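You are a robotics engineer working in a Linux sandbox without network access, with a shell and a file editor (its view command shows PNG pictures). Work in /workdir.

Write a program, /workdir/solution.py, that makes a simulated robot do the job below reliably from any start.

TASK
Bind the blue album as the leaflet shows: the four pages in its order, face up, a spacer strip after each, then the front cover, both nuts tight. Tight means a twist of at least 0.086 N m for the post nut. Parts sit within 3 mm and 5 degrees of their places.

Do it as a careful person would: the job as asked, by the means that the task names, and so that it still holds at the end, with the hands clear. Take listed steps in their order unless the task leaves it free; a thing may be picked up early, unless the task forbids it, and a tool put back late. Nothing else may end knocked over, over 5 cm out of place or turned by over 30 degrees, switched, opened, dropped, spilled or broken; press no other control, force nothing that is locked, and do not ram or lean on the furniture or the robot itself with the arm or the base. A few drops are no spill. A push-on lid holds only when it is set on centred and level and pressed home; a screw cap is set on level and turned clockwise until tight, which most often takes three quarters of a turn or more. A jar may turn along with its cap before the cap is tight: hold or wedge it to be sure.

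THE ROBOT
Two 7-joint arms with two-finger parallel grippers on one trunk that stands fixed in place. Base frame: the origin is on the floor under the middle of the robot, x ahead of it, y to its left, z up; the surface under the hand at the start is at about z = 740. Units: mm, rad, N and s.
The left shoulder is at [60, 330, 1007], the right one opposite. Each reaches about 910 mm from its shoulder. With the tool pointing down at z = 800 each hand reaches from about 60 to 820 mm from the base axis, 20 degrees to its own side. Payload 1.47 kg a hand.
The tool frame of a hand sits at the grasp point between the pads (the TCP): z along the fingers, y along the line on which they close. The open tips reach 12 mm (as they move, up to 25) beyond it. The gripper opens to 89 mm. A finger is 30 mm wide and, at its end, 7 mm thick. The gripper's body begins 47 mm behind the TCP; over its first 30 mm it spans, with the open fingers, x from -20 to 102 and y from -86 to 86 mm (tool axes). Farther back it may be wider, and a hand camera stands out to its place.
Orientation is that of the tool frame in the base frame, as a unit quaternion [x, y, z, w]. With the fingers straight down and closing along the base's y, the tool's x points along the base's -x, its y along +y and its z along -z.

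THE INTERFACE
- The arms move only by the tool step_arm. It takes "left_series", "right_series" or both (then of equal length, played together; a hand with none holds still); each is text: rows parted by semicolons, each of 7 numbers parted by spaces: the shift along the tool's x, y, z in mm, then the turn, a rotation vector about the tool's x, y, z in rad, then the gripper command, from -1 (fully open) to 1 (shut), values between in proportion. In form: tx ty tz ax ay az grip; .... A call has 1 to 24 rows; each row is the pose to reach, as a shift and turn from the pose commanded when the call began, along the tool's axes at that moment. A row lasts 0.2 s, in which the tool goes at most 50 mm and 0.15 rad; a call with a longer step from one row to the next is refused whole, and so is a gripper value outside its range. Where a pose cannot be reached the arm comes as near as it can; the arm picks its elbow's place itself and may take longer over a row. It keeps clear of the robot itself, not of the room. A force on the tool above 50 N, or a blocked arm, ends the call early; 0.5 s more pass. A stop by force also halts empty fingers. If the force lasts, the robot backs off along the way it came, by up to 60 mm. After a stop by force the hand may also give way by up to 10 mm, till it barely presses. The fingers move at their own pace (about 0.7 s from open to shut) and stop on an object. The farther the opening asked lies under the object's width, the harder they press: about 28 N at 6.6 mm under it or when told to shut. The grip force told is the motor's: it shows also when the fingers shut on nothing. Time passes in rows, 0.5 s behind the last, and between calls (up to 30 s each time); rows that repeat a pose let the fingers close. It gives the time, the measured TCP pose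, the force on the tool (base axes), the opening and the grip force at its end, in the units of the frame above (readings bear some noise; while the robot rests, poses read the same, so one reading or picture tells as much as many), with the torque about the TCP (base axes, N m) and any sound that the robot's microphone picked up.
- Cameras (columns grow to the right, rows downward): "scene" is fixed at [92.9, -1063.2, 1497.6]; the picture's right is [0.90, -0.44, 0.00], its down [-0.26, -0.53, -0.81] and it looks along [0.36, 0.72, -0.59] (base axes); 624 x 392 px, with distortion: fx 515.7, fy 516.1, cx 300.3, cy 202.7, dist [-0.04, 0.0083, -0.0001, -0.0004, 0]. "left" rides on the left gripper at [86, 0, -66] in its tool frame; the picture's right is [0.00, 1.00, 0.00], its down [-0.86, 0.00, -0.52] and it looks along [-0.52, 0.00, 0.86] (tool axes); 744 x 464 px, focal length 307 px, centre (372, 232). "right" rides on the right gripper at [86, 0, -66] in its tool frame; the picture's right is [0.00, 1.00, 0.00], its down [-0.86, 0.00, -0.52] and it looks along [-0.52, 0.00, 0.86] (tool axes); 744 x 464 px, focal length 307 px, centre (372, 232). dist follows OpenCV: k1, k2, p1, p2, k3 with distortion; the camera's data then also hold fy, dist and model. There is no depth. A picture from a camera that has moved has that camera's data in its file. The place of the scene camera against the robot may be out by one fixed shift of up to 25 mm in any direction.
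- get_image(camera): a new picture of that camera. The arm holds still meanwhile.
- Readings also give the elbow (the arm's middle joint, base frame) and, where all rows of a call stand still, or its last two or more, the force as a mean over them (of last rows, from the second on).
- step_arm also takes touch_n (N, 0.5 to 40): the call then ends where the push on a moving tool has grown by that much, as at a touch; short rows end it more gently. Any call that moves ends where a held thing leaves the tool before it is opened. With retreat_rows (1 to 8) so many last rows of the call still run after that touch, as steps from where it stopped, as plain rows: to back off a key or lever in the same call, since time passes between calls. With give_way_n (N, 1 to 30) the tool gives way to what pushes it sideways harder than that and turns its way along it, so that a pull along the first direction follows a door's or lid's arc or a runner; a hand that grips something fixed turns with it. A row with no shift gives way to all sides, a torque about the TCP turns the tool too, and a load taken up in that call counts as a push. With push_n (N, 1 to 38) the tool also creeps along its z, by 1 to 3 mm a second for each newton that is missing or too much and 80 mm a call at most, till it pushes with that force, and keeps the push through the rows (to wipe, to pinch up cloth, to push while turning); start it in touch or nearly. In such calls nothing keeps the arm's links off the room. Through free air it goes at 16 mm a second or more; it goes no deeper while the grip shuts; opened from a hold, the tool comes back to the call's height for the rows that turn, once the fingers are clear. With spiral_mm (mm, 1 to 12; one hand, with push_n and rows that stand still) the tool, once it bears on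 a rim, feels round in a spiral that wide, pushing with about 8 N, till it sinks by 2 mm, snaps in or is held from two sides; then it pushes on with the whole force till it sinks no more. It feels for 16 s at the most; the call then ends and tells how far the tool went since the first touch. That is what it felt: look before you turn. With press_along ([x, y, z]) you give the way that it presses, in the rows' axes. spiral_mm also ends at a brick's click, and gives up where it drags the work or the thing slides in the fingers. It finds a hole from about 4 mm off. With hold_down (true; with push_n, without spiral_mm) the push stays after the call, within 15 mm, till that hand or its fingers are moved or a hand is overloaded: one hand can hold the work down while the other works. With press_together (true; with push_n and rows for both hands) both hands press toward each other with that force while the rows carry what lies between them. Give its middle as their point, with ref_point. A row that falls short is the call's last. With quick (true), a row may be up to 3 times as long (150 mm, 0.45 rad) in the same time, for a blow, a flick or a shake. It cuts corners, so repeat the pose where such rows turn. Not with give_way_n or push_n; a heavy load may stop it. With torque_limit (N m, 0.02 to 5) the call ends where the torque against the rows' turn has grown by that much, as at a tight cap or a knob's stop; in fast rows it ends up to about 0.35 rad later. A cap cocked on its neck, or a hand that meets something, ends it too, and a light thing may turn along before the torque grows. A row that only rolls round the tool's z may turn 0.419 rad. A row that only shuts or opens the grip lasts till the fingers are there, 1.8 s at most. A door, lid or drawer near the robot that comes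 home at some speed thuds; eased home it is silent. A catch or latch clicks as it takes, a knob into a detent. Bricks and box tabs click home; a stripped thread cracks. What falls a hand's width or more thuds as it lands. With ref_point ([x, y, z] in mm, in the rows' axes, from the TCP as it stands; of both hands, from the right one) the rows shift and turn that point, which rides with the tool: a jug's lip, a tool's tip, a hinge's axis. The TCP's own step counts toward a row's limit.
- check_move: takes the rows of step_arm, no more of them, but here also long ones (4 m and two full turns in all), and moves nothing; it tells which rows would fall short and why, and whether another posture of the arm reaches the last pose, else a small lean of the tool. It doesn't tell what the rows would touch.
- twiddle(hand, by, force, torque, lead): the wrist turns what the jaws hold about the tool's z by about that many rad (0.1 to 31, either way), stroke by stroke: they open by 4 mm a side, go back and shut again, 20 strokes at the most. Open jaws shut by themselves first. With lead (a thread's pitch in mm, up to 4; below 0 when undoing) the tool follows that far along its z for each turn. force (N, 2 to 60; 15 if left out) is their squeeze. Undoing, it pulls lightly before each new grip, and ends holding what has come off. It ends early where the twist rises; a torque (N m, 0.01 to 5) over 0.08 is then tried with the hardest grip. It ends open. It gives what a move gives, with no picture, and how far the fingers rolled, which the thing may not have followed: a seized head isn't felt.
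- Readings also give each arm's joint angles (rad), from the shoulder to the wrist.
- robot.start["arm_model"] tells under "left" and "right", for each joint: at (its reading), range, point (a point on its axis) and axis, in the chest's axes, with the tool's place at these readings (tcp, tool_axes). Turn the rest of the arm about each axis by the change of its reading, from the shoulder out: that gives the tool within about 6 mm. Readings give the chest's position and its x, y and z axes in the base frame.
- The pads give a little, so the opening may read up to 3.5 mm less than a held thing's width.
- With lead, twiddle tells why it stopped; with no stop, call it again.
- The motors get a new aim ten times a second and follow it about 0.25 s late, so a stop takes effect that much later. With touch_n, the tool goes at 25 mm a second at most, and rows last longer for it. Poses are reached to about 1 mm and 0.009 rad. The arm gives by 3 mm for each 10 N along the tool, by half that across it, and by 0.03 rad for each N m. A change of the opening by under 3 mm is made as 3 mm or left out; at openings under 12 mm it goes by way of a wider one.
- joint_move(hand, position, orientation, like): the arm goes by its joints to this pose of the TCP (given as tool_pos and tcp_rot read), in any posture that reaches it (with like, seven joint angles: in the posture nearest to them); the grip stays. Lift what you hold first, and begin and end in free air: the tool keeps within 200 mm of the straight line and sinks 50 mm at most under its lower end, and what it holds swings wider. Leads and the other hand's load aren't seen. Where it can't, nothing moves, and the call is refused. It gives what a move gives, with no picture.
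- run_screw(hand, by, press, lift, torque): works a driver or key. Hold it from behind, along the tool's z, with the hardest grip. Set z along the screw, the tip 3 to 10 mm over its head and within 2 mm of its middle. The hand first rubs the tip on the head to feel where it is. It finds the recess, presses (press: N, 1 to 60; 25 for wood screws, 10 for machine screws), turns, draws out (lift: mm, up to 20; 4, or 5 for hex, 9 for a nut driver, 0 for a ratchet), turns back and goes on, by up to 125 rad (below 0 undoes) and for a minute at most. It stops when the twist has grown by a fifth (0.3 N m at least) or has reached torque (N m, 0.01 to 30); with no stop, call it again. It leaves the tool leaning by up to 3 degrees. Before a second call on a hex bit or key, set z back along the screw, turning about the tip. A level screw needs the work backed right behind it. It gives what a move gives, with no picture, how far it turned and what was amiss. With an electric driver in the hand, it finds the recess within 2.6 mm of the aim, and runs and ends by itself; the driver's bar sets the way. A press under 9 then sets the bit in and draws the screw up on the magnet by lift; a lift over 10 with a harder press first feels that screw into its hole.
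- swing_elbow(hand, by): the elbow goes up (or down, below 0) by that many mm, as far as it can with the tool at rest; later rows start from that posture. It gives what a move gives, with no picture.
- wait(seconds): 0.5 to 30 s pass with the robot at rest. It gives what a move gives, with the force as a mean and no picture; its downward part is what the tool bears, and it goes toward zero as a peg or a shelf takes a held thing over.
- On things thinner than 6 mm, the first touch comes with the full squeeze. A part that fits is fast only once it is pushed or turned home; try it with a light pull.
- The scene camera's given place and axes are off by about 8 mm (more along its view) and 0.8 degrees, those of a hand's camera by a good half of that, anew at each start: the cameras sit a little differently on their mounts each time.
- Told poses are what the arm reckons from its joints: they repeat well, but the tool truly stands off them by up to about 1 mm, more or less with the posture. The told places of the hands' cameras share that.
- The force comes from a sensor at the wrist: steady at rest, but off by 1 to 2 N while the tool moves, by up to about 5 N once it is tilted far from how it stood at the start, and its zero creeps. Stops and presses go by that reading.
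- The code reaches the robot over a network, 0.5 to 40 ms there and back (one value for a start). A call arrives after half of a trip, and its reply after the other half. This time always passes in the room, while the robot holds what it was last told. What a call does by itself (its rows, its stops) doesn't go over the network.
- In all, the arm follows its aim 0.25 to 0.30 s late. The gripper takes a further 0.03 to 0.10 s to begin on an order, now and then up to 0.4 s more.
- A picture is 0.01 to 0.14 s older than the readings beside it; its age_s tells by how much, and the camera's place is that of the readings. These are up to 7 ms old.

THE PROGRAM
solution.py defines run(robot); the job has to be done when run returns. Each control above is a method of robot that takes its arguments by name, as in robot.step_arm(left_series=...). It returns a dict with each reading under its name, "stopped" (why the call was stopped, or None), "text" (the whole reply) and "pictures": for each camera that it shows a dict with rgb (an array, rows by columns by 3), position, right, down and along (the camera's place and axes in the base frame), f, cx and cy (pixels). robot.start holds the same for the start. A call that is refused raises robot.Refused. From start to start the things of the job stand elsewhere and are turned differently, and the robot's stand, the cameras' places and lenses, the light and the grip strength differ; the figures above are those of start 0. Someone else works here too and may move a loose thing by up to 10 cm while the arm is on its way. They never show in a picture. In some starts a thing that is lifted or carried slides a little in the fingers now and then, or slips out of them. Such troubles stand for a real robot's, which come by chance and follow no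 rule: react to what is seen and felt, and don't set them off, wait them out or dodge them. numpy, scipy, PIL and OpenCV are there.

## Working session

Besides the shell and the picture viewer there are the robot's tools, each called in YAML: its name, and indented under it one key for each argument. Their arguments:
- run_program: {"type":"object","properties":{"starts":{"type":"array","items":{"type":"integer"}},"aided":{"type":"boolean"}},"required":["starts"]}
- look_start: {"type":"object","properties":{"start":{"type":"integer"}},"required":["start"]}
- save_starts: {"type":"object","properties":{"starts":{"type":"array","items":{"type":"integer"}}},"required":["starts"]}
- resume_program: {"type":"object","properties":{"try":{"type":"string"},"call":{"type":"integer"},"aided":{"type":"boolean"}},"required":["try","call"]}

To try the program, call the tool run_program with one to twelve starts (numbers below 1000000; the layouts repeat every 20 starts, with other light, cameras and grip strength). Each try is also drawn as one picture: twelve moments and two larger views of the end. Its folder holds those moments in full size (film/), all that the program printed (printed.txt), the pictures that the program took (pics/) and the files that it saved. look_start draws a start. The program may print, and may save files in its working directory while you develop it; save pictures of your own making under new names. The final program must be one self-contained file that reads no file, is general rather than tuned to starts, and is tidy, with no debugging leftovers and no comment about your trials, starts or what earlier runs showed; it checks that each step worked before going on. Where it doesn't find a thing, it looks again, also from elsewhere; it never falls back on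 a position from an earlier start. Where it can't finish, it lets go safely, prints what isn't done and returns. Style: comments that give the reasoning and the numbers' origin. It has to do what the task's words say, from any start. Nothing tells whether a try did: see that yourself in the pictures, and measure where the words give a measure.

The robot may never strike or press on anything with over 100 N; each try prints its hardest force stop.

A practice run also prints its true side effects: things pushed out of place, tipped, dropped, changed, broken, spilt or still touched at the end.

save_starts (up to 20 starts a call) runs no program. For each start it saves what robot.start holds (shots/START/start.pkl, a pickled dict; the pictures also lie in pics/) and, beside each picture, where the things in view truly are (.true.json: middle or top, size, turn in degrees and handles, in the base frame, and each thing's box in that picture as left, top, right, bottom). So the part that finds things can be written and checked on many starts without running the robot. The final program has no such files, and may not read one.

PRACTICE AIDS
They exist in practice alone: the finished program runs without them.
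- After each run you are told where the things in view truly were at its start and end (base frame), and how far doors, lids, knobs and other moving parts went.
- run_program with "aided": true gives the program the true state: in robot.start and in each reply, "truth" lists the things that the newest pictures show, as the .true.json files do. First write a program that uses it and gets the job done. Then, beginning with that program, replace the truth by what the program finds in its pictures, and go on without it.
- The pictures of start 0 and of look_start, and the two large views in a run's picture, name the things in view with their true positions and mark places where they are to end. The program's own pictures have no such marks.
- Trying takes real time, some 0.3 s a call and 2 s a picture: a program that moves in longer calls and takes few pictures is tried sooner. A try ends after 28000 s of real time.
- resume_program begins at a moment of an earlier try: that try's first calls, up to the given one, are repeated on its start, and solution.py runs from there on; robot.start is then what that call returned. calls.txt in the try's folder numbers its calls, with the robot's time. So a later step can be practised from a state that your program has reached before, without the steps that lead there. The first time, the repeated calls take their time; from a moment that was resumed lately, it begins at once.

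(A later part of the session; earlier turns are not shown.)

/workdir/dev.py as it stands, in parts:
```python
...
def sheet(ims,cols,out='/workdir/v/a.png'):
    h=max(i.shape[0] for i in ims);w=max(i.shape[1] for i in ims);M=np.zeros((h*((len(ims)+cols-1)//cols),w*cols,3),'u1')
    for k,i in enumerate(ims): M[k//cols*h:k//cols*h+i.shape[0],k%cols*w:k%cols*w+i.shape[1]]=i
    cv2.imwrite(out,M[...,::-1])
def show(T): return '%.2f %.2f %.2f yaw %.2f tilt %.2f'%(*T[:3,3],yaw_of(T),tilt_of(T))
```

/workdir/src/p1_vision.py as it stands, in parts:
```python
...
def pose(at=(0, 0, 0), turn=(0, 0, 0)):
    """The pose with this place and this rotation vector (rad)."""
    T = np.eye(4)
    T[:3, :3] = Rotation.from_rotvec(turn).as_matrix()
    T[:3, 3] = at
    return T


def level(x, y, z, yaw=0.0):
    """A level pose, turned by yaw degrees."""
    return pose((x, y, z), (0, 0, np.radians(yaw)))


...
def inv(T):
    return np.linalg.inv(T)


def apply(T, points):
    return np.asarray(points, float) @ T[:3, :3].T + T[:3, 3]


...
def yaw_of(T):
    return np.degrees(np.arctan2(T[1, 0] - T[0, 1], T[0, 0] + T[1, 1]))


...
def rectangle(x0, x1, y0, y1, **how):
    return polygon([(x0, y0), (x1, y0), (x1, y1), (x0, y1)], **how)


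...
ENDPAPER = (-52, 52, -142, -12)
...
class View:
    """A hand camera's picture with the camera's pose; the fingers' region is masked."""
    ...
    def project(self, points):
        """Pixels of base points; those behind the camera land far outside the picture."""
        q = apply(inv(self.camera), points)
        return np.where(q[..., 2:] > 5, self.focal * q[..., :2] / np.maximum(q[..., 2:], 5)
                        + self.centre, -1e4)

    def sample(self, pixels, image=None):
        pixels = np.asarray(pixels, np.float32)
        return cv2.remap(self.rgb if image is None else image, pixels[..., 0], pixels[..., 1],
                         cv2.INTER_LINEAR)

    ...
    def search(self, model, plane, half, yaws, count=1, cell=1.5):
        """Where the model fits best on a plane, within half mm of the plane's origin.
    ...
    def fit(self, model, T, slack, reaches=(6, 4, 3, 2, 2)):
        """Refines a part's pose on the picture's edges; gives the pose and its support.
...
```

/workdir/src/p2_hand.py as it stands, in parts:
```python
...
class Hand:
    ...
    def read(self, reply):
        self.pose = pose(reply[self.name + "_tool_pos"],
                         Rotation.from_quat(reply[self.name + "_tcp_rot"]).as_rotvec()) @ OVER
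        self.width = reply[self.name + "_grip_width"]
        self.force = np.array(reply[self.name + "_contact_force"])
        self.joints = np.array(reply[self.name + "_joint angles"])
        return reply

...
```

```bash
cd /workdir && cat src/p2_hand.py src/exp.py dev.py
```

```text
# ---------------------------------------------------------------- a hand

# A hand's pose is kept upright here: the tool's frame turned over, so that a hand that points
# down is a level pose with its camera on the -x side, and a grasp is part pose @ offset.
OVER = np.diag([-1.0, 1, -1, 1])
FULL_OPENING = 88.8
# Elbow out to the side: clear of the shoulder's singular posture, in which joints 1 and 3 wind
# up against their ends, and with room in the last joint. The arms are mirror images.
ELBOW_OUT = [-1.1, 0.6, 1.5, 2.1, -0.7, 1.1, -2.5]


class Unfinished(Exception):
    """The job can't go on; the text says what is left undone."""


class Hand:
    def __init__(self, robot, name):
        self.robot, self.name = robot, name
        self.side = 1 if name == "left" else -1
        self.mount = np.eye(4)   # the camera's true pose in its told one
        self.album = None        # the back cover's pose as this arm measures it
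        self.read(robot.start)
        self.opening = self.width

    def read(self, reply):
        self.pose = pose(reply[self.name + "_tool_pos"],
                         Rotation.from_quat(reply[self.name + "_tcp_rot"]).as_rotvec()) @ OVER
        self.width = reply[self.name + "_grip_width"]
        self.force = np.array(reply[self.name + "_contact_force"])
        self.joints = np.array(reply[self.name + "_joint angles"])
        return reply

    def unwound(self, T):
        """A pose's yaw as this wrist gets there: its travel lies nearly all toward its own side."""
        return wrap(yaw_of(T) - 90 * self.side) + 90 * self.side

    def between(self, start, end, step, turn_step=0.13):
        """Poses from start to end, step mm and turn_step rad apart at most."""
        yaws = self.unwound(start), self.unwound(end)
        leans = [turn_of(level(0, 0, 0, -yaw) @ T) for yaw, T in zip(yaws, (start, end))]
        turn = np.hypot(np.radians(yaws[1] - yaws[0]), np.linalg.norm(leans[1] - leans[0]))
        way = end[:3, 3] - start[:3, 3]
        count = int(max(np.linalg.norm(way) / step, turn / turn_step)) + 1
        return [level(*(start[:3, 3] + s * way), yaws[0] + s * (yaws[1] - yaws[0]))
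                @ pose(turn=leans[0] + s * (leans[1] - leans[0]))
                for s in np.arange(1, count + 1) / count]

    def series(self, poses):
        grip = 1 - 2 * self.opening / FULL_OPENING
        rows = []
        for T in poses:
            step = OVER @ inv(self.pose) @ T @ OVER
            rows.append(" ".join(f"{v:.4f}" for v in (*step[:3, 3], *turn_of(step), grip)))
        return {self.name + "_series": "; ".join(rows)}

    def go(self, *stations, step=40.0, **guards):
        """Moves through these poses; gives None, or why the move was stopped."""
        poses = []
        for start, end in zip((self.pose, *stations), stations):
            poses += self.between(start, end, step)
        poses.append(poses[-1])   # a row at rest: the arm follows 0.3 s late
        for first in range(0, len(poses), 22):   # 22 rows turn less than half a turn
            reply = self.read(self.robot.step_arm(**self.series(poses[first:first + 22]), **guards))
            if reply["stopped"]:
                return reply["stopped"]
        return None

    def off(self, T):
        """How far the hand stands from T, in mm and degrees."""
        gap = inv(T) @ self.pose
        return np.linalg.norm(gap[:3, 3]), np.degrees(np.linalg.norm(turn_of(gap)))

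    def reaches(self, *stations):
        poses = []
        for start, end in zip((self.pose, *stations), stations):
            poses += self.between(start, end, 150, 0.6)
        try:
            return "every row is in reach" in self.robot.check_move(**self.series(poses))["text"]
        except self.robot.Refused:
            return False

    def grip(self, opening):
        self.opening = opening
        return self.read(self.robot.step_arm(**self.series([self.pose])))["stopped"]

    def look(self):
        picture = self.robot.get_image(camera=self.name)["pictures"][self.name]
        axes = np.array([picture["right"], picture["down"], picture["along"]]).T
        told = pose(picture["position"], Rotation.from_matrix(axes).as_rotvec())
        return View(picture, told @ self.mount, self.pose @ OVER, self.width)

    def rise(self, z):
        """Straight up to this height, if the hand is lower."""
        if self.pose[2, 3] < z - 2:
            return self.go(shifted(self.pose, z=z - self.pose[2, 3]))
        return None

    def home(self):
        """In front of its own shoulder, clear of the other hand's work and of the leaflet."""
        return level(400, 330 * self.side, 980)

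    def elbow_is_out(self):
        return self.joints[1] > 0.2 and self.joints[0] < 0.6 and 0.4 < self.joints[2] < 2.5

    def park(self):
        if self.off(self.home())[0] > 10:
            self.rise(900)
            self.go(self.home())
        if not self.elbow_is_out():
            tool = self.home() @ OVER
            self.read(self.robot.joint_move(
                hand=self.name, position=tool[:3, 3].tolist(), like=ELBOW_OUT,
                orientation=Rotation.from_matrix(tool[:3, :3]).as_quat().tolist()))


LOG=[]
_look=Hand.look
def look(self,tag=''):
    v=_look(self);LOG.append(dict(tag=tag,arm=self.name,rgb=v.rgb.astype('u1'),camera=v.camera,mount=self.mount,tool=v.tool,w=self.width,q=self.joints));return v
Hand.look=look
def show(T): return '%.2f %.2f %.2f yaw %.2f tilt %.2f'%(*T[:3,3],yaw_of(T),tilt_of(T))
def aim(target,distance,yaw=0,pitch=0,roll=0,aside=0):
    T=level(0,0,0,yaw)@pose(turn=np.radians((roll,pitch,0)))
    return shifted(T,*(target-apply(T,(-86+.517*distance,aside,66-.856*distance))))
def calibrate(h,rough):
    obs=[]
    s=h.side
    for view in ((215,0,0,0,-100*s),(215,0,0,0,100*s),(200,0,0,22*s,0),(230,0,-18,-15*s,0),(200,60*s,10,0,60),(200,120*s,18,0,-40)):
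        T=aim(apply(rough,(0,-77,0)),*view)
        h.go(T);v=h.look('cal');print(h.name,np.round(h.off(T),1),h.joints,end=' ')
        sc,T=v.search(BACK,rough@pose((0,-68,0)),40,range(-9,10,3))[0]
        T,q=v.fit(BACK,T,(10,10,10,3,3,5),(12,8,6,4,3,2,2));print(round(sc,2),round(q,2))
        obs.append((v,T))
    C=np.array([(x,y,0) for x in ENDPAPER[:2] for y in ENDPAPER[2:]])
    def res(x):
        m=pose(x[:3],x[3:6]);A=level(*x[6:]);r=[]
        for v,T in obs: r.append(v.project(apply(v.camera@inv(m)@inv(v.camera)@A,C))-v.project(apply(T,C)))
        return np.ravel(r)
    s=least_squares(res,[0]*6+[*rough[:3,3],yaw_of(rough)]);h.mount=pose(s.x[:3],s.x[3:6]);h.album=level(*s.x[6:])
    print('CAL',h.name,s.x[:3].round(2),(s.x[3:6]*57.3).round(2),show(h.album),s.fun.std().round(2))
def run(robot):
    import pickle
    H=[Hand(robot,'left'),Hand(robot,'right')]
    try:
        for h in H: h.park();print(h.joints)
        best=(0,None)
        for h in H:
            v=h.look('home')
            for sc,T in v.search(BACK,level(530,0,753),220,range(0,360,4),count=2,cell=2):
                T,q=v.fit(BACK,T,(10,10,3,1,1,5),(8,6,4,3,2,2));print(h.name,round(sc,2),round(q,2),show(T))
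                if sc>best[0]: best=(sc,T)
        rough=level(*best[1][:2,3],753,yaw_of(best[1]))
        for h in H:
            calibrate(h,rough);rough=h.album
            for dx,pitch in ((-35,-25),):
                h.go(level(rough[0,3]+dx,rough[1,3]-68,1010)@pose(turn=(0,np.radians(pitch),0)));h.look('leaflet');print(h.joints)
            for dx in (-40,-190):
                T=rough@level(dx,-68+270*h.side,200);h.go(T);h.look('survey');print(np.round(h.off(T),1),h.joints)
            h.park()
    finally:
        pickle.dump(dict(log=LOG,mount={h.name:h.mount for h in H},album={h.name:h.album for h in H}),open('log.pkl','wb'))
import pickle,sys,glob,json,time
exec(open('/workdir/src/p1_vision.py').read())
def told(p):
    T=np.eye(4);R=np.array([p['right'],p['down'],p['along']]).T;u,_,v=np.linalg.svd(R);T[:3,:3]=u@v;T[:3,3]=p['position'];return T
NOM=np.eye(4);a=np.radians(31.14);NOM[:3,:3]=np.array([[0,1,0],[-np.cos(a),0,-np.sin(a)],[-np.sin(a),0,np.cos(a)]]).T;NOM[:3,3]=[86.3,0,-66.1]
def mkview(l,mount):
    c=told(l['pic']);return View(l['pic'],c@mount,c@inv(NOM),l['w'])
def draw(v,items,scale=2):
    im=v.rgb.copy();im[v.free==0]=im[v.free==0]*.7+np.array([0,0,70])
    im=cv2.resize(im.astype('u1'),None,fx=scale,fy=scale,interpolation=cv2.INTER_CUBIC)
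    for m,T in items:
        sh,px,ac,off,tr=v.edges(m,T,2)
        for p,o,t in zip(px,off,tr):
            cv2.circle(im,tuple(np.rint((p+.5)*scale-.5).astype(int).tolist()),1,(0,255,0) if abs(o)<1 and t>.5 else (255,0,0),-1)
    return im
def sheet(ims,cols,out='/workdir/v/a.png'):
    h=max(i.shape[0] for i in ims);w=max(i.shape[1] for i in ims);M=np.zeros((h*((len(ims)+cols-1)//cols),w*cols,3),'u1')
    for k,i in enumerate(ims): M[k//cols*h:k//cols*h+i.shape[0],k%cols*w:k%cols*w+i.shape[1]]=i
    cv2.imwrite(out,M[...,::-1])
def show(T): return '%.2f %.2f %.2f yaw %.2f tilt %.2f'%(*T[:3,3],yaw_of(T),tilt_of(T))
```

View /workdir/start0/pics/000_scene.png

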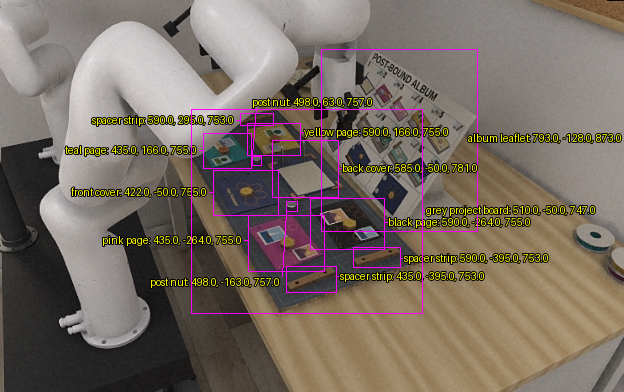

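```bash
cd /workdir && cat > t2.py <<'E'
exec(open('dev.py').read())
s=sys.argv[1];arm=sys.argv[2]
D=pickle.load(open(f'runs/007_start{s}/log.pkl','rb'))
ims=[l['rgb'] for l in D['log'] if l['arm']==arm]
print([l['tag'] for l in D['log'] if l['arm']==arm])
sheet([cv2.resize(i,None,fx=.66,fy=.66,interpolation=cv2.INTER_AREA) for i in ims],3)
E
python3 t2.py 11 right; cat runs/007_start11/printed.txt | head -60
```

```text
['home', 'cal', 'cal', 'cal', 'cal', 'cal', 'cal', 'leaflet', 'survey', 'survey']
[-1.787  1.037  2.166  2.367 -0.792  1.543 -2.407]
[-1.792  1.037  2.169  2.37  -0.794  1.541 -2.407]
left 0.58 0.62 428.44 185.31 757.48 yaw 3.54 tilt 0.47
left 0.51 0.51 438.32 29.49 756.53 yaw -176.58 tilt 1.28
right 0.62 0.96 582.17 -34.61 750.50 yaw -0.12 tilt 0.54
right 0.57 0.85 581.79 -188.68 751.58 yaw 179.91 tilt 0.51
left [1.2 0.2] [-0.19   0.901  1.143  1.536 -0.845  1.264 -2.065] 0.49 0.7
left [26.9  0.2] [ 0.665  1.304  0.925  0.356 -0.883  1.614 -2.196] 0.49 0.65
left [39.2 21.5] [ 0.672  1.304  0.906  0.349 -0.873  1.618 -2.199] 0.49 0.66
left [0.4 0.3] [-0.267  0.75   1.136  1.944 -1.164  0.684 -1.656] 0.63 0.92
left [18.3  8.1] [ 0.52   1.318  0.836  0.36  -0.689  1.531 -1.438] 0.47 0.94
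left [1.2 0.3] [ 0.065  0.728  0.803  1.686 -0.621  0.677  0.044] 0.48 0.87
CAL left [-5.69  0.91  1.88] [ 0.32 -0.08  0.77] 586.51 -29.22 757.87 yaw -0.43 tilt 0.00 1.9
[ 0.04   0.632  1.089  1.48  -0.993  1.229 -1.859]
[1.2 0.5] [-0.878  0.585  1.433  1.852 -0.606  1.255 -2.414]
[0.6 0.3] [-1.497  0.682  2.117  2.351 -0.607  1.257 -2.201]
right [1.  0.3] [-0.906  0.869  1.424  1.925 -0.923  1.237 -2.29 ] 0.66 0.97
right [1.1 0.2] [-0.274  0.956  1.248  1.555 -0.929  1.319 -2.047] 0.64 0.93
right [0.4 0.2] [-0.086  0.922  1.058  1.433 -1.005  1.595 -2.066] 0.65 0.95
right [0.8 0.4] [-1.15   0.812  1.527  2.356 -1.218  0.663 -1.962] 0.67 0.79
right [0.9 0.3] [-0.78   0.768  1.299  1.95  -0.649  1.065 -1.312] 0.65 0.91
right [1.6 0.4] [-0.684  0.665  1.068  1.943 -0.562  0.679 -0.415] 0.71 0.87
CAL right [3.58 4.44 6.1 ] [ 0.62 -0.38  0.11] 586.97 -32.57 746.23 yaw -0.17 tilt 0.00 1.92
[-1.007  0.574  1.745  2.037 -1.007  1.047 -2.014]
[0.8 0.2] [-1.384  0.86   1.669  1.946 -0.873  1.4   -2.597]
[0.3 0.4] [-1.932  1.033  2.105  2.445 -0.841  1.456 -2.513]
```

View /workdir/v/a.png

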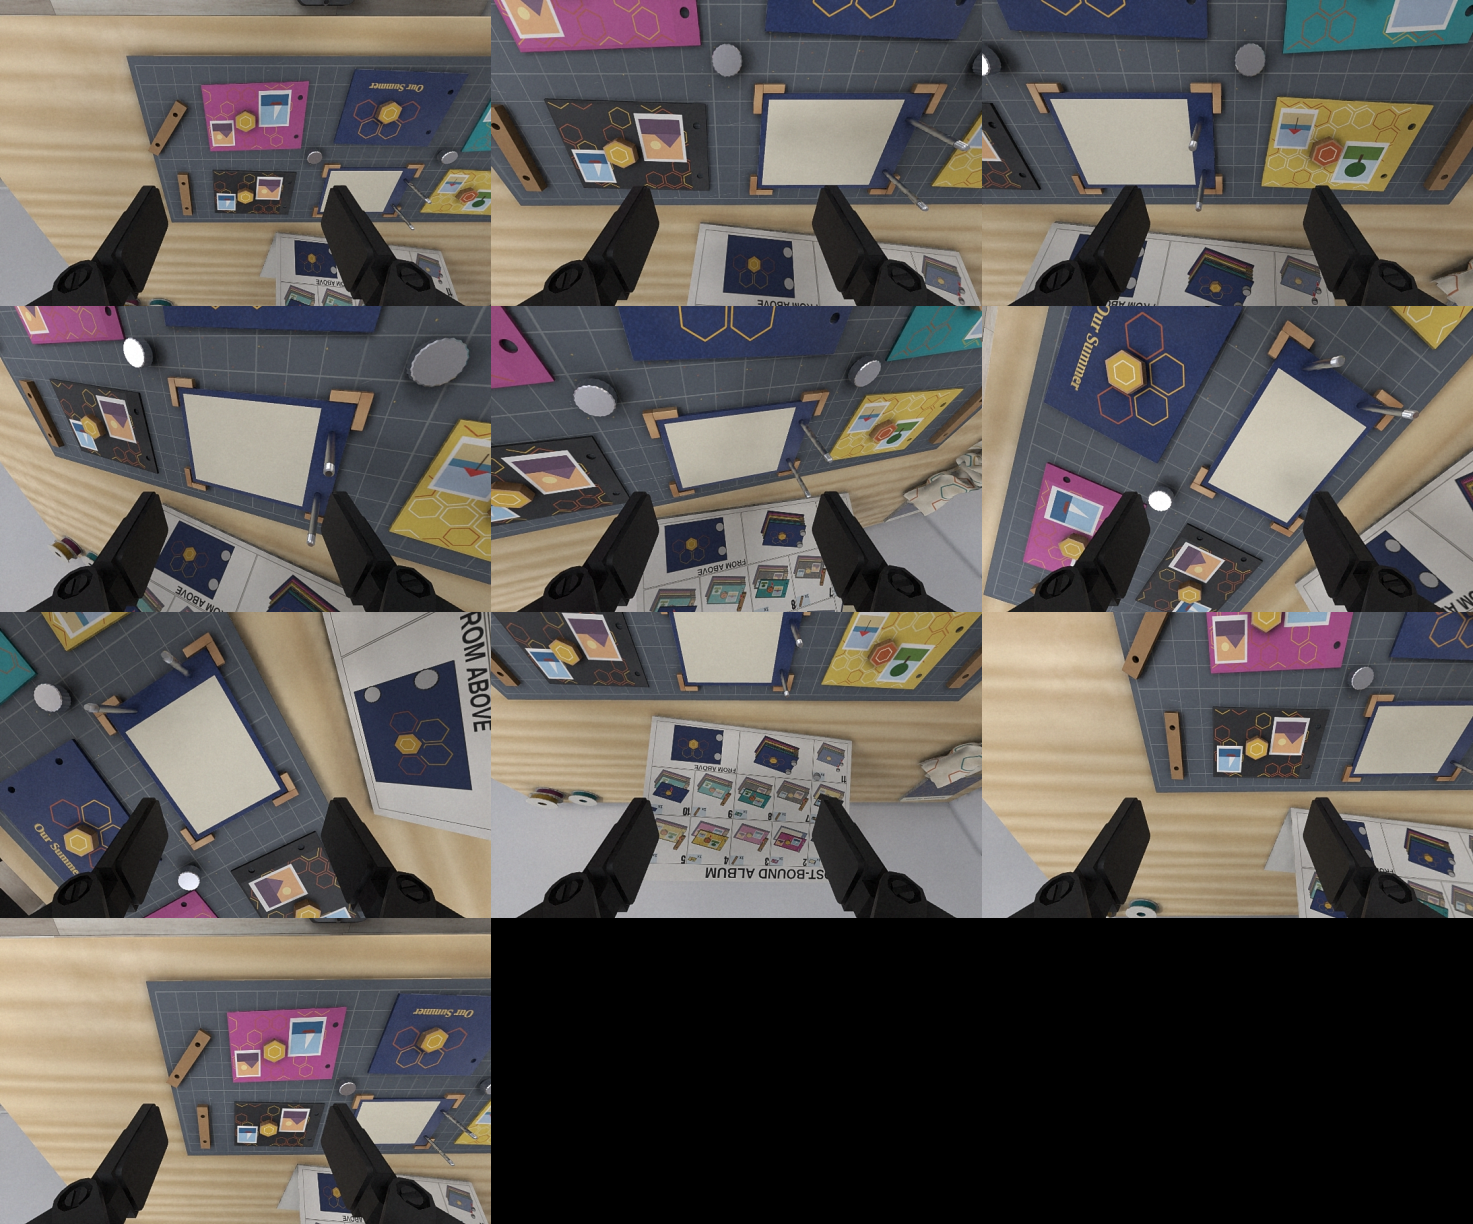

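```bash
cd /workdir && cat >> dev.py <<'E'
def lview(l,mount=None):
    c=l['camera'] if mount is None else l['camera']@inv(l['mount'])@mount
    return View(dict(rgb=l['rgb'],f=307.1,cx=372,cy=232),c,l['tool'],l['w'])
def truth(s):
    f=sorted(glob.glob(f'/workdir/shots/{s%20}/pics/*scene*.true.json'))[0];return json.load(open(f))
E
cat > t3.py <<'E'
exec(open('dev.py').read())
PAPER=rectangle(*ENDPAPER,sign=1,pitch=3)
C=np.array([(x,y,0) for x in ENDPAPER[:2] for y in ENDPAPER[2:]])
for s in (0,4,6,11,14,18):
  D=pickle.load(open(f'runs/007_start{s}/log.pkl','rb'))
  t=truth(s); t=t if isinstance(t,list) else t.get('things',t)
  if s==0: print(t[0])
  for arm in ('left','right'):
    L=[l for l in D['log'] if l['arm']==arm and l['tag']=='cal']
    rough=D['album'][arm].copy();rough[2,3]=753
    obs=[];qs=[]
    for l in L:
        v=lview(l,np.eye(4))
        sc,T=v.search(PAPER,rough@pose((0,-77,0)),40,range(-9,10,3))[0]
        T,q=v.fit(PAPER,T,(10,10,10,5,5,5),(14,10,6,4,3,2,2));obs.append((v,T));qs.append((round(sc,2),round(q,2)))
    def res(x):
        m=pose(x[:3],x[3:6]);A=level(*x[6:]);r=[]
        for v,T in obs: r.append(v.project(apply(v.camera@inv(m)@inv(v.camera)@A,C))-v.project(apply(T,C)))
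        return np.ravel(r)
    r=least_squares(res,[0]*6+[*rough[:3,3],yaw_of(rough)])
    print(s,arm,r.x[:3].round(2),(r.x[3:6]*57.3).round(2),show(level(*r.x[6:])),r.fun.std().round(2),np.sqrt((r.fun.reshape(6,-1)**2).mean(1)).round(1),[q for _,q in qs])
E
python3 t3.py
```

```text
{'name': 'pink page', 'centre': [435.0, -264.0, 755.0], 'size': [154.0, 110.0, 12.0], 'yaw': -88.0, 'tilt': 0, 'foot_top_z': [749.0, 761.0], 'box': [248, 215, 324, 271]}
0 left [-3.13 -4.7   0.71] [-0.15  0.26 -0.67] 584.66 17.90 753.18 yaw 0.12 tilt 0.00 0.88 [0.5 1.4 0.3 1.3 0.7 0.5] [0.97, 1.0, 1.0, 1.0, 1.0, 1.0]
0 right [-0.32 -3.61 -1.96] [0.03 0.36 0.05] 584.98 18.26 752.93 yaw 0.22 tilt 0.00 0.46 [0.8 0.3 0.5 0.3 0.4 0.2] [1.0, 0.97, 1.0, 1.0, 1.0, 1.0]
4 left [1.19 4.61 1.27] [-0.06  0.11  0.2 ] 634.74 118.22 753.14 yaw -0.06 tilt 0.00 0.23 [0.1 0.2 0.3 0.3 0.2 0.2] [0.97, 1.0, 1.0, 1.0, 1.0, 1.0]
4 right [-3.66 -2.06  9.29] [-0.2   0.22 -0.31] 633.96 117.82 752.06 yaw 0.27 tilt 0.00 0.43 [0.3 0.8 0.5 0.2 0.3 0.3] [1.0, 1.0, 1.0, 1.0, 1.0, 1.0]
6 left [-2.05  5.53  9.39] [-0.33 -0.29  0.02] 535.38 67.80 753.02 yaw -0.02 tilt 0.00 0.18 [0.2 0.1 0.1 0.1 0.3 0.2] [0.96, 1.0, 1.0, 1.0, 0.97, 1.0]
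6 right [-3.04  2.12  3.03] [0.49 0.15 0.1 ] 535.35 67.00 752.30 yaw -0.11 tilt 0.00 0.37 [0.4 0.3 0.3 0.4 0.4 0.3] [1.0, 0.97, 1.0, 1.0, 1.0, 1.0]
11 left [-3.76 -4.45  7.15] [-0.3  -0.38  0.47] 585.59 -31.06 753.52 yaw -0.13 tilt 0.00 0.38 [0.6 0.4 0.3 0.2 0.2 0.4] [1.0, 1.0, 1.0, 1.0, 1.0, 1.0]
11 right [-0.05  5.47 -1.02] [0.36 0.24 0.09] 585.45 -32.35 752.74 yaw 0.04 tilt 0.00 0.3 [0.4 0.1 0.2 0.5 0.2 0.1] [1.0, 0.97, 1.0, 1.0, 1.0, 1.0]
14 left [-2.84  4.38 -3.2 ] [0.02 0.49 0.67] 483.88 167.51 754.65 yaw -0.27 tilt 0.00 0.44 [0.4 0.2 0.6 0.5 0.5 0.2] [0.97, 0.99, 1.0, 1.0, 1.0, 1.0]
14 right [ 4.7   2.65 -4.47] [ 0.07 -0.24  0.16] 484.67 169.59 752.88 yaw 0.12 tilt 0.00 0.59 [0.4 0.3 0.7 1.1 0.4 0.2] [1.0, 0.97, 1.0, 1.0, 0.98, 1.0]
18 left [-0.8  -1.58 -1.25] [ 0.02 -0.2   0.28] 486.44 118.72 753.03 yaw -0.09 tilt 0.00 0.3 [0.3 0.2 0.4 0.2 0.4 0.3] [0.97, 1.0, 1.0, 1.0, 1.0, 1.0]
18 right [2.67 2.91 4.05] [ 0.54 -0.09  0.54] 484.13 118.02 752.69 yaw 0.12 tilt 0.00 0.35 [0.5 0.1 0.3 0.1 0.5 0.3] [1.0, 0.98, 1.0, 1.0, 1.0, 1.0]
```

```bash
cd /workdir && cat > t4.py <<'E'
exec(open('dev.py').read())
ims=[]
for s in (0,4,6,11,14,18):
  D=pickle.load(open(f'runs/007_start{s}/log.pkl','rb'))
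  l=[l for l in D['log'] if l['tag']=='leaflet'][s%2];ims.append(l['rgb'])
  print(s,[t for t in truth(s) if 'leaf' in t['name']] if isinstance(truth(s),list) else [t for t in truth(s)['things'] if 'leaf' in t['name']])
sheet(ims,2)
E
python3 t4.py
```

```text
0 [{'name': 'album leaflet', 'centre': [793.0, -128.0, 873.0], 'size': [420.0, 193.0, 265.0], 'yaw': -92.0, 'tilt': 0, 'foot_top_z': [740.0, 1005.0], 'box': [321, 49, 477, 231]}]
4 []
6 [{'name': 'album leaflet', 'centre': [743.0, -34.0, 873.0], 'size': [420.0, 193.0, 265.0], 'yaw': -88.0, 'tilt': 0, 'foot_top_z': [740.0, 1005.0], 'box': [175, -4, 396, 139]}]
11 []
14 [{'name': 'album leaflet', 'centre': [738.0, 189.0, 873.0], 'size': [420.0, 193.0, 265.0], 'yaw': -81.0, 'tilt': 0, 'foot_top_z': [740.0, 1005.0], 'box': [-25, -4, 232, 177]}]
18 [{'name': 'album leaflet', 'centre': [715.0, -57.0, 873.0], 'size': [420.0, 193.0, 265.0], 'yaw': -83.0, 'tilt': 0, 'foot_top_z': [740.0, 1005.0], 'box': [266, 33, 436, 139]}]
```

View /workdir/v/a.png

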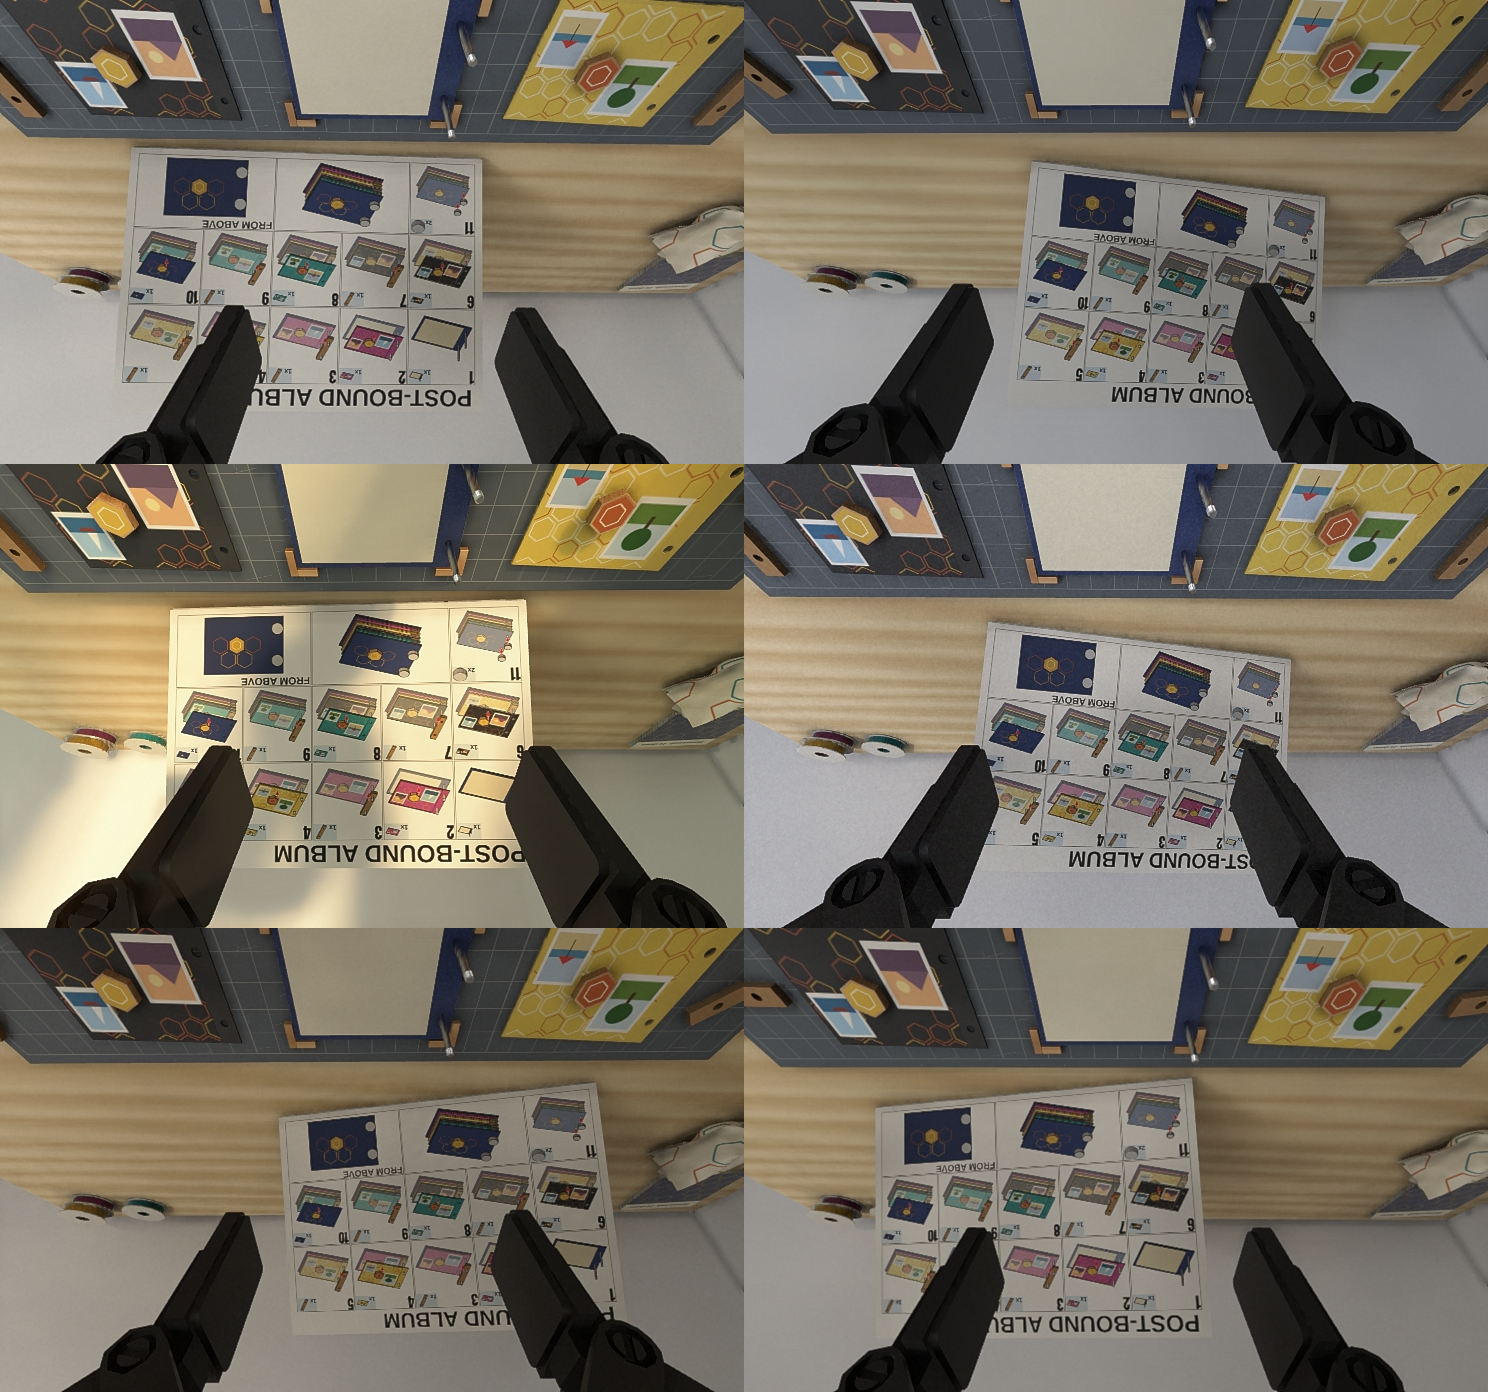

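```bash
cd /workdir && cat > t5.py <<'E'
exec(open('dev.py').read())
ims=[]
TR={0:(793,-128,-92),6:(743,-34,-88),14:(738,189,-81),18:(715,-57,-83)}
MO={(0,'left'):([-3.13,-4.7,0.71],[-0.15,0.26,-0.67]),(6,'left'):([-2.05,5.53,9.39],[-0.33,-0.29,0.02]),(14,'left'):([-2.84,4.38,-3.2],[0.02,0.49,0.67]),(18,'left'):([-0.8,-1.58,-1.25],[0.02,-0.2,0.28])}
for s in (0,6,14,18):
  D=pickle.load(open(f'runs/007_start{s}/log.pkl','rb'))
  l=[l for l in D['log'] if l['tag']=='leaflet'][0]
  m=MO[s,'left'];v=lview(l,pose(m[0],np.radians(m[1])))
  x,y,yaw=TR[s]
  P=level(x,y,873,yaw)@pose(turn=(np.radians(55),0,0))@pose((0,0,3))
  X,Y=np.meshgrid(np.arange(-240,240,.66666),np.arange(180,-180,-.66666))
  im=v.sample(v.project(apply(P,np.dstack([X,Y,0*X])))).astype('u1')
  for k in range(-200,201,50):
    cv2.line(im,(int((k+240)*1.5),0),(int((k+240)*1.5),8),(255,0,0));cv2.line(im,(0,int((180-k)*1.5)),(8,int((180-k)*1.5)),(255,0,0))
  ims.append(im)
sheet(ims,2)
E
python3 t5.py
```

```text
(no output)
```

View /workdir/v/a.png

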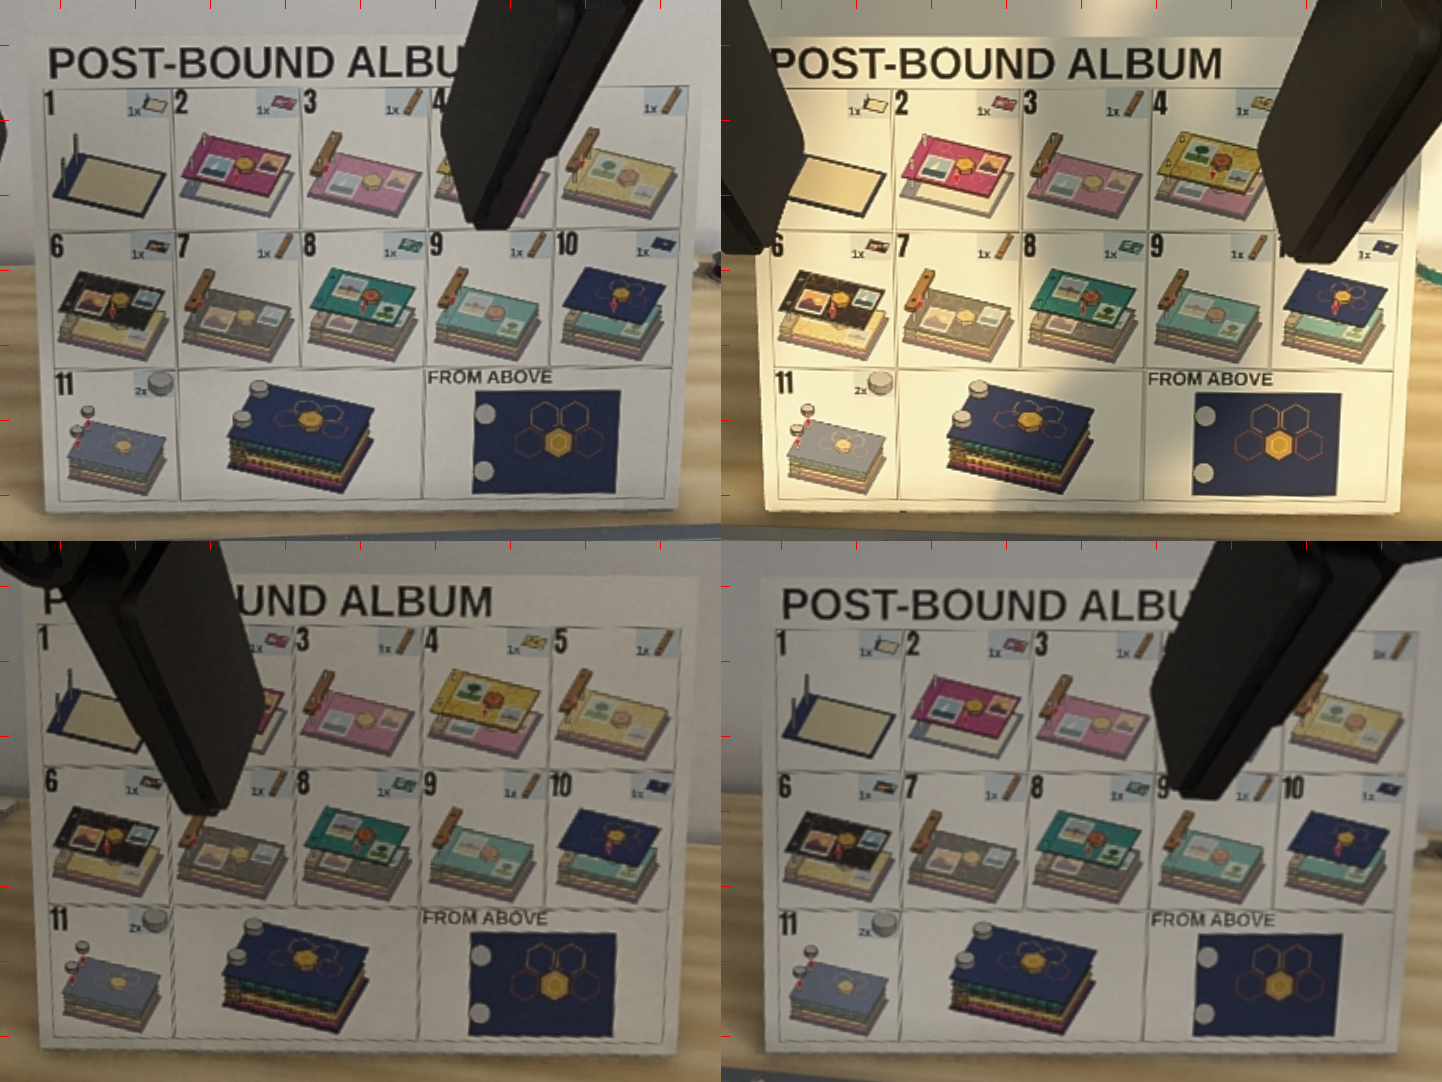

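```bash
cd /workdir && cat > t6.py <<'E'
exec(open('dev.py').read())
TR={0:(793,-128,-92),6:(743,-34,-88),14:(738,189,-81),18:(715,-57,-83)}
MO={(0,'left'):([-3.13,-4.7,0.71],[-0.15,0.26,-0.67]),(6,'left'):([-2.05,5.53,9.39],[-0.33,-0.29,0.02]),(14,'left'):([-2.84,4.38,-3.2],[0.02,0.49,0.67]),(18,'left'):([-0.8,-1.58,-1.25],[0.02,-0.2,0.28])}
# frame corners in the rectified picture (tl,tr,br,bl)
PX={0:[(43,89),(690,87),(665,498),(59,501)],14:[(39,627-541),(680,629-541),(660,1041-541),(55,1037-541)],18:[(775-721,631-541),(1420-721,633-541),(1385-721,1041-541),(779-721,1039-541)]}
for s in PX:
  D=pickle.load(open(f'runs/007_start{s}/log.pkl','rb'))
  l=[l for l in D['log'] if l['tag']=='leaflet'][0]
  m=MO[s,'left'];v=lview(l,pose(m[0],np.radians(m[1])))
  x,y,yaw=TR[s]
  P=level(x,y,873,yaw)@pose(turn=(np.radians(55),0,0))@pose((0,0,3))
  px=v.project(apply(P,[(a/1.5-240,180-b/1.5,0) for a,b in PX[s]]))
  def res(p):
    Q=level(p[0],p[1],740,p[2])@pose(turn=(np.radians(p[3]),0,0))
    w,h=p[4:]
    return np.ravel(v.project(apply(Q,[(-w,8+h,0),(w,8+h,0),(w,8,0),(-w,8,0)]))-px)
  r=least_squares(res,[x-90,y,yaw,58,200,260]);print(r.x.round(1),r.fun.std())
E
python3 t6.py
```

```text
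[ 701.1 -127.3  -91.6   60.2  204.   265.3] 0.189054019847094
[648.6 177.5 -81.8  60.  204.3 266.1] 0.3657890026448261
[624.4 -69.8 -83.3  60.  203.7 264.1] 0.19904129896806985
```

```bash
cd /workdir && cat > t7.py <<'E'
exec(open('dev.py').read())
for s in range(20):
    th={}
    for f in glob.glob(f'shots/{s}/pics/*.true.json'):
        t=json.load(open(f));t=t if isinstance(t,list) else t['things']
        for o in t: th[o['name'],tuple(o['centre'])]=o
    b=[o for o in th.values() if 'board' in o['name']][0]['centre']
    st=pickle.load(open(f'shots/{s}/start.pkl','rb'))
    sh={'L':np.array([60,330]),'R':np.array([60,-330])}
    d=lambda p:'%d/%d'%tuple(np.linalg.norm(np.array(p[:2])-sh[k]) for k in 'LR')
    print(s,b[:2],st['chest position'],'boss',d((b[0]+75,b[1]-14)),'strip',d((b[0]+75,b[1]+68)),'farpost',d((b[0]+107,b[1]+68)),'|',' '.join(o['name'].split()[0][:3]+d(o['centre']) for o in sorted(th.values(),key=lambda o:o['centre'][1]) if o['name'].split()[-1] in('page','strip')))
print(st['arm_model']['right'])
E
python3 t7.py
```

```text
0 [510.0, -50.0] [-0.0, -0.0, 1007.0] boss 656/588 strip 610/629 farpost 638/656 | spa816/380 spa898/533 pin702/380 bla796/534 yel554/725 tea409/621 spa376/728 spa531/819
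1 [510.0, -50.0] [-0.0, 0.2, 1007.2] boss 656/588 strip 610/629 farpost 638/656 | spa816/380 spa898/533 pin702/380 bla796/534 yel554/725 tea409/621 spa376/728 spa531/819
2 [460.0, -50.0] [-0.0, 0.0, 1006.9] boss 617/544 strip 568/588 farpost 595/614 | spa811/346 spa869/484 pin677/331 bla763/484 yel507/690 tea364/592 spa326/704 spa481/788
3 [510.0, -50.0] [0.1, 0.1, 1007.2] boss 656/588 strip 610/629 farpost 638/656 | spa816/380 spa898/533 pin702/380 bla796/534 yel554/725 tea409/621 spa376/728 spa531/819
4 [560.0, 50.0] [-0.1, 0.1, 1007.0] boss 645/681 strip 612/728 farpost 642/754 | spa755/426 spa839/565 pin651/456 bla761/603 yel583/831 tea429/732 spa429/840 spa583/928
5 [410.0, 100.0] [0.0, 0.1, 1006.9] boss 490/594 strip 454/654 farpost 484/675 | spa637/287 spa718/438 pin522/349 bla618/481 yel430/776 tea275/702 spa450/876 spa298/822
6 [460.0, 0.0] [-0.0, -0.0, 1007.0] boss 586/570 strip 542/619 farpost 570/644 | spa759/346 spa828/480 pin633/345 bla725/493 yel493/726 tea344/635 spa325/749 spa469/835
7 [410.0, 0.0] [-0.0, 0.1, 1006.8] boss 546/529 strip 499/582 farpost 526/606 | spa728/275 spa807/447 pin609/298 bla693/445 yel444/694 tea297/611 spa275/728 spa430/800
8 [460.0, 0.0] [-0.0, 0.1, 1007.1] boss 586/570 strip 542/619 farpost 570/644 | spa749/325 spa828/480 pin633/345 bla725/493 yel493/726 tea344/635 spa325/749 spa480/828
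9 [410.0, 0.0] [-0.0, 0.1, 1006.9] boss 546/529 strip 499/582 farpost 526/606 | spa728/275 spa800/430 pin609/298 bla693/445 yel444/694 tea297/611 spa275/728 spa430/800
10 [560.0, 0.0] [0.1, 0.1, 1007.0] boss 670/656 strip 631/699 farpost 661/725 | spa804/417 spa889/580 bla820/608 pin690/440 yel591/796 tea440/691 spa445/808 spa580/889
11 [510.0, -100.0] [-0.2, 0.0, 1007.1] boss 687/567 strip 637/603 farpost 664/631 | spa876/410 spa938/542 pin745/375 bla834/530 yel571/692 tea431/582 spa536/782 spa412/708
12 [460.0, -50.0] [-0.0, -0.2, 1006.8] boss 617/544 strip 568/588 farpost 595/614 | spa794/331 spa861/482 pin677/331 bla763/484 yel507/690 tea364/592 spa481/788 spa316/715
13 [460.0, 0.0] [0.1, 0.1, 1007.1] boss 586/570 strip 542/619 farpost 570/644 | spa749/325 spa828/480 pin633/345 bla725/493 yel493/726 tea344/635 spa325/749 spa480/828
14 [410.0, 100.0] [0.1, 0.2, 1006.9] boss 490/594 strip 454/654 farpost 484/675 | spa732/436 spa637/287 pin522/349 bla618/481 yel430/776 tea275/702 spa440/889 spa331/845
15 [460.0, 50.0] [-0.0, -0.3, 1007.1] boss 558/599 strip 520/652 farpost 549/676 | spa725/358 spa788/481 pin591/364 bla688/507 yel484/765 tea331/678 spa331/794 spa484/869
16 [460.0, 0.0] [0.1, 0.2, 1006.9] boss 586/570 strip 542/619 farpost 570/644 | spa749/325 spa828/480 pin633/345 bla725/493 yel493/726 tea344/635 spa325/749 spa480/828
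17 [460.0, 0.0] [-0.1, 0.0, 1007.0] boss 586/570 strip 542/619 farpost 570/644 | spa828/480 spa747/342 pin633/345 bla725/493 tea344/635 yel505/748 spa325/749 spa480/828
18 [410.0, 50.0] [0.0, 0.0, 1007.0] boss 516/560 strip 474/617 farpost 503/639 | spa769/428 spa682/277 pin578/307 bla654/460 yel434/734 tea282/656 spa282/775 spa439/859
19 [510.0, 0.0] [-0.1, 0.1, 1007.0] boss 627/612 strip 586/658 farpost 615/684 | spa772/375 spa858/530 pin660/392 bla759/542 yel542/760 tea391/662 spa375/772 spa530/858
{'at': [1.43222, -0.45379, -0.88523, 2.18131, -0.36216, 1.27793, -2.43421], 'range': [[-3.05433, 3.05433], [-2.02458, 2.05949], [-3.05433, 3.05433], [-0.05236, 3.15905], [-3.05433, 3.05433], [-1.65806, 3.10669], [-3.05433, 3.05433]], 'point': [[60.0, -330.0, 0.0], [60.0, -330.0, 0.0], [42.3, -457.2, 263.4], [86.6, -433.2, 277.9], [369.5, -227.1, 248.7], [369.5, -227.1, 248.7], [427.2, -177.6, 151.8]], 'axis': [[0.0, 0.0, 1.0], [-0.9904, 0.1382, 0.0], [-0.0606, -0.4341, 0.8988], [-0.5309, 0.7766, 0.3393], [0.7274, 0.623, -0.2879], [-0.6505, 0.7595, -0.0001], [0.0007, 0.0006, -1.0]], 'slides': [False, False, False, False, False, False, False], 'tcp': [427.4, -177.6, 2.0], 'tool_axes': [[-1.0, -0.001, -0.0007], [-0.001, 1.0, 0.0006], [0.0007, 0.0006, -1.0]]}
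```

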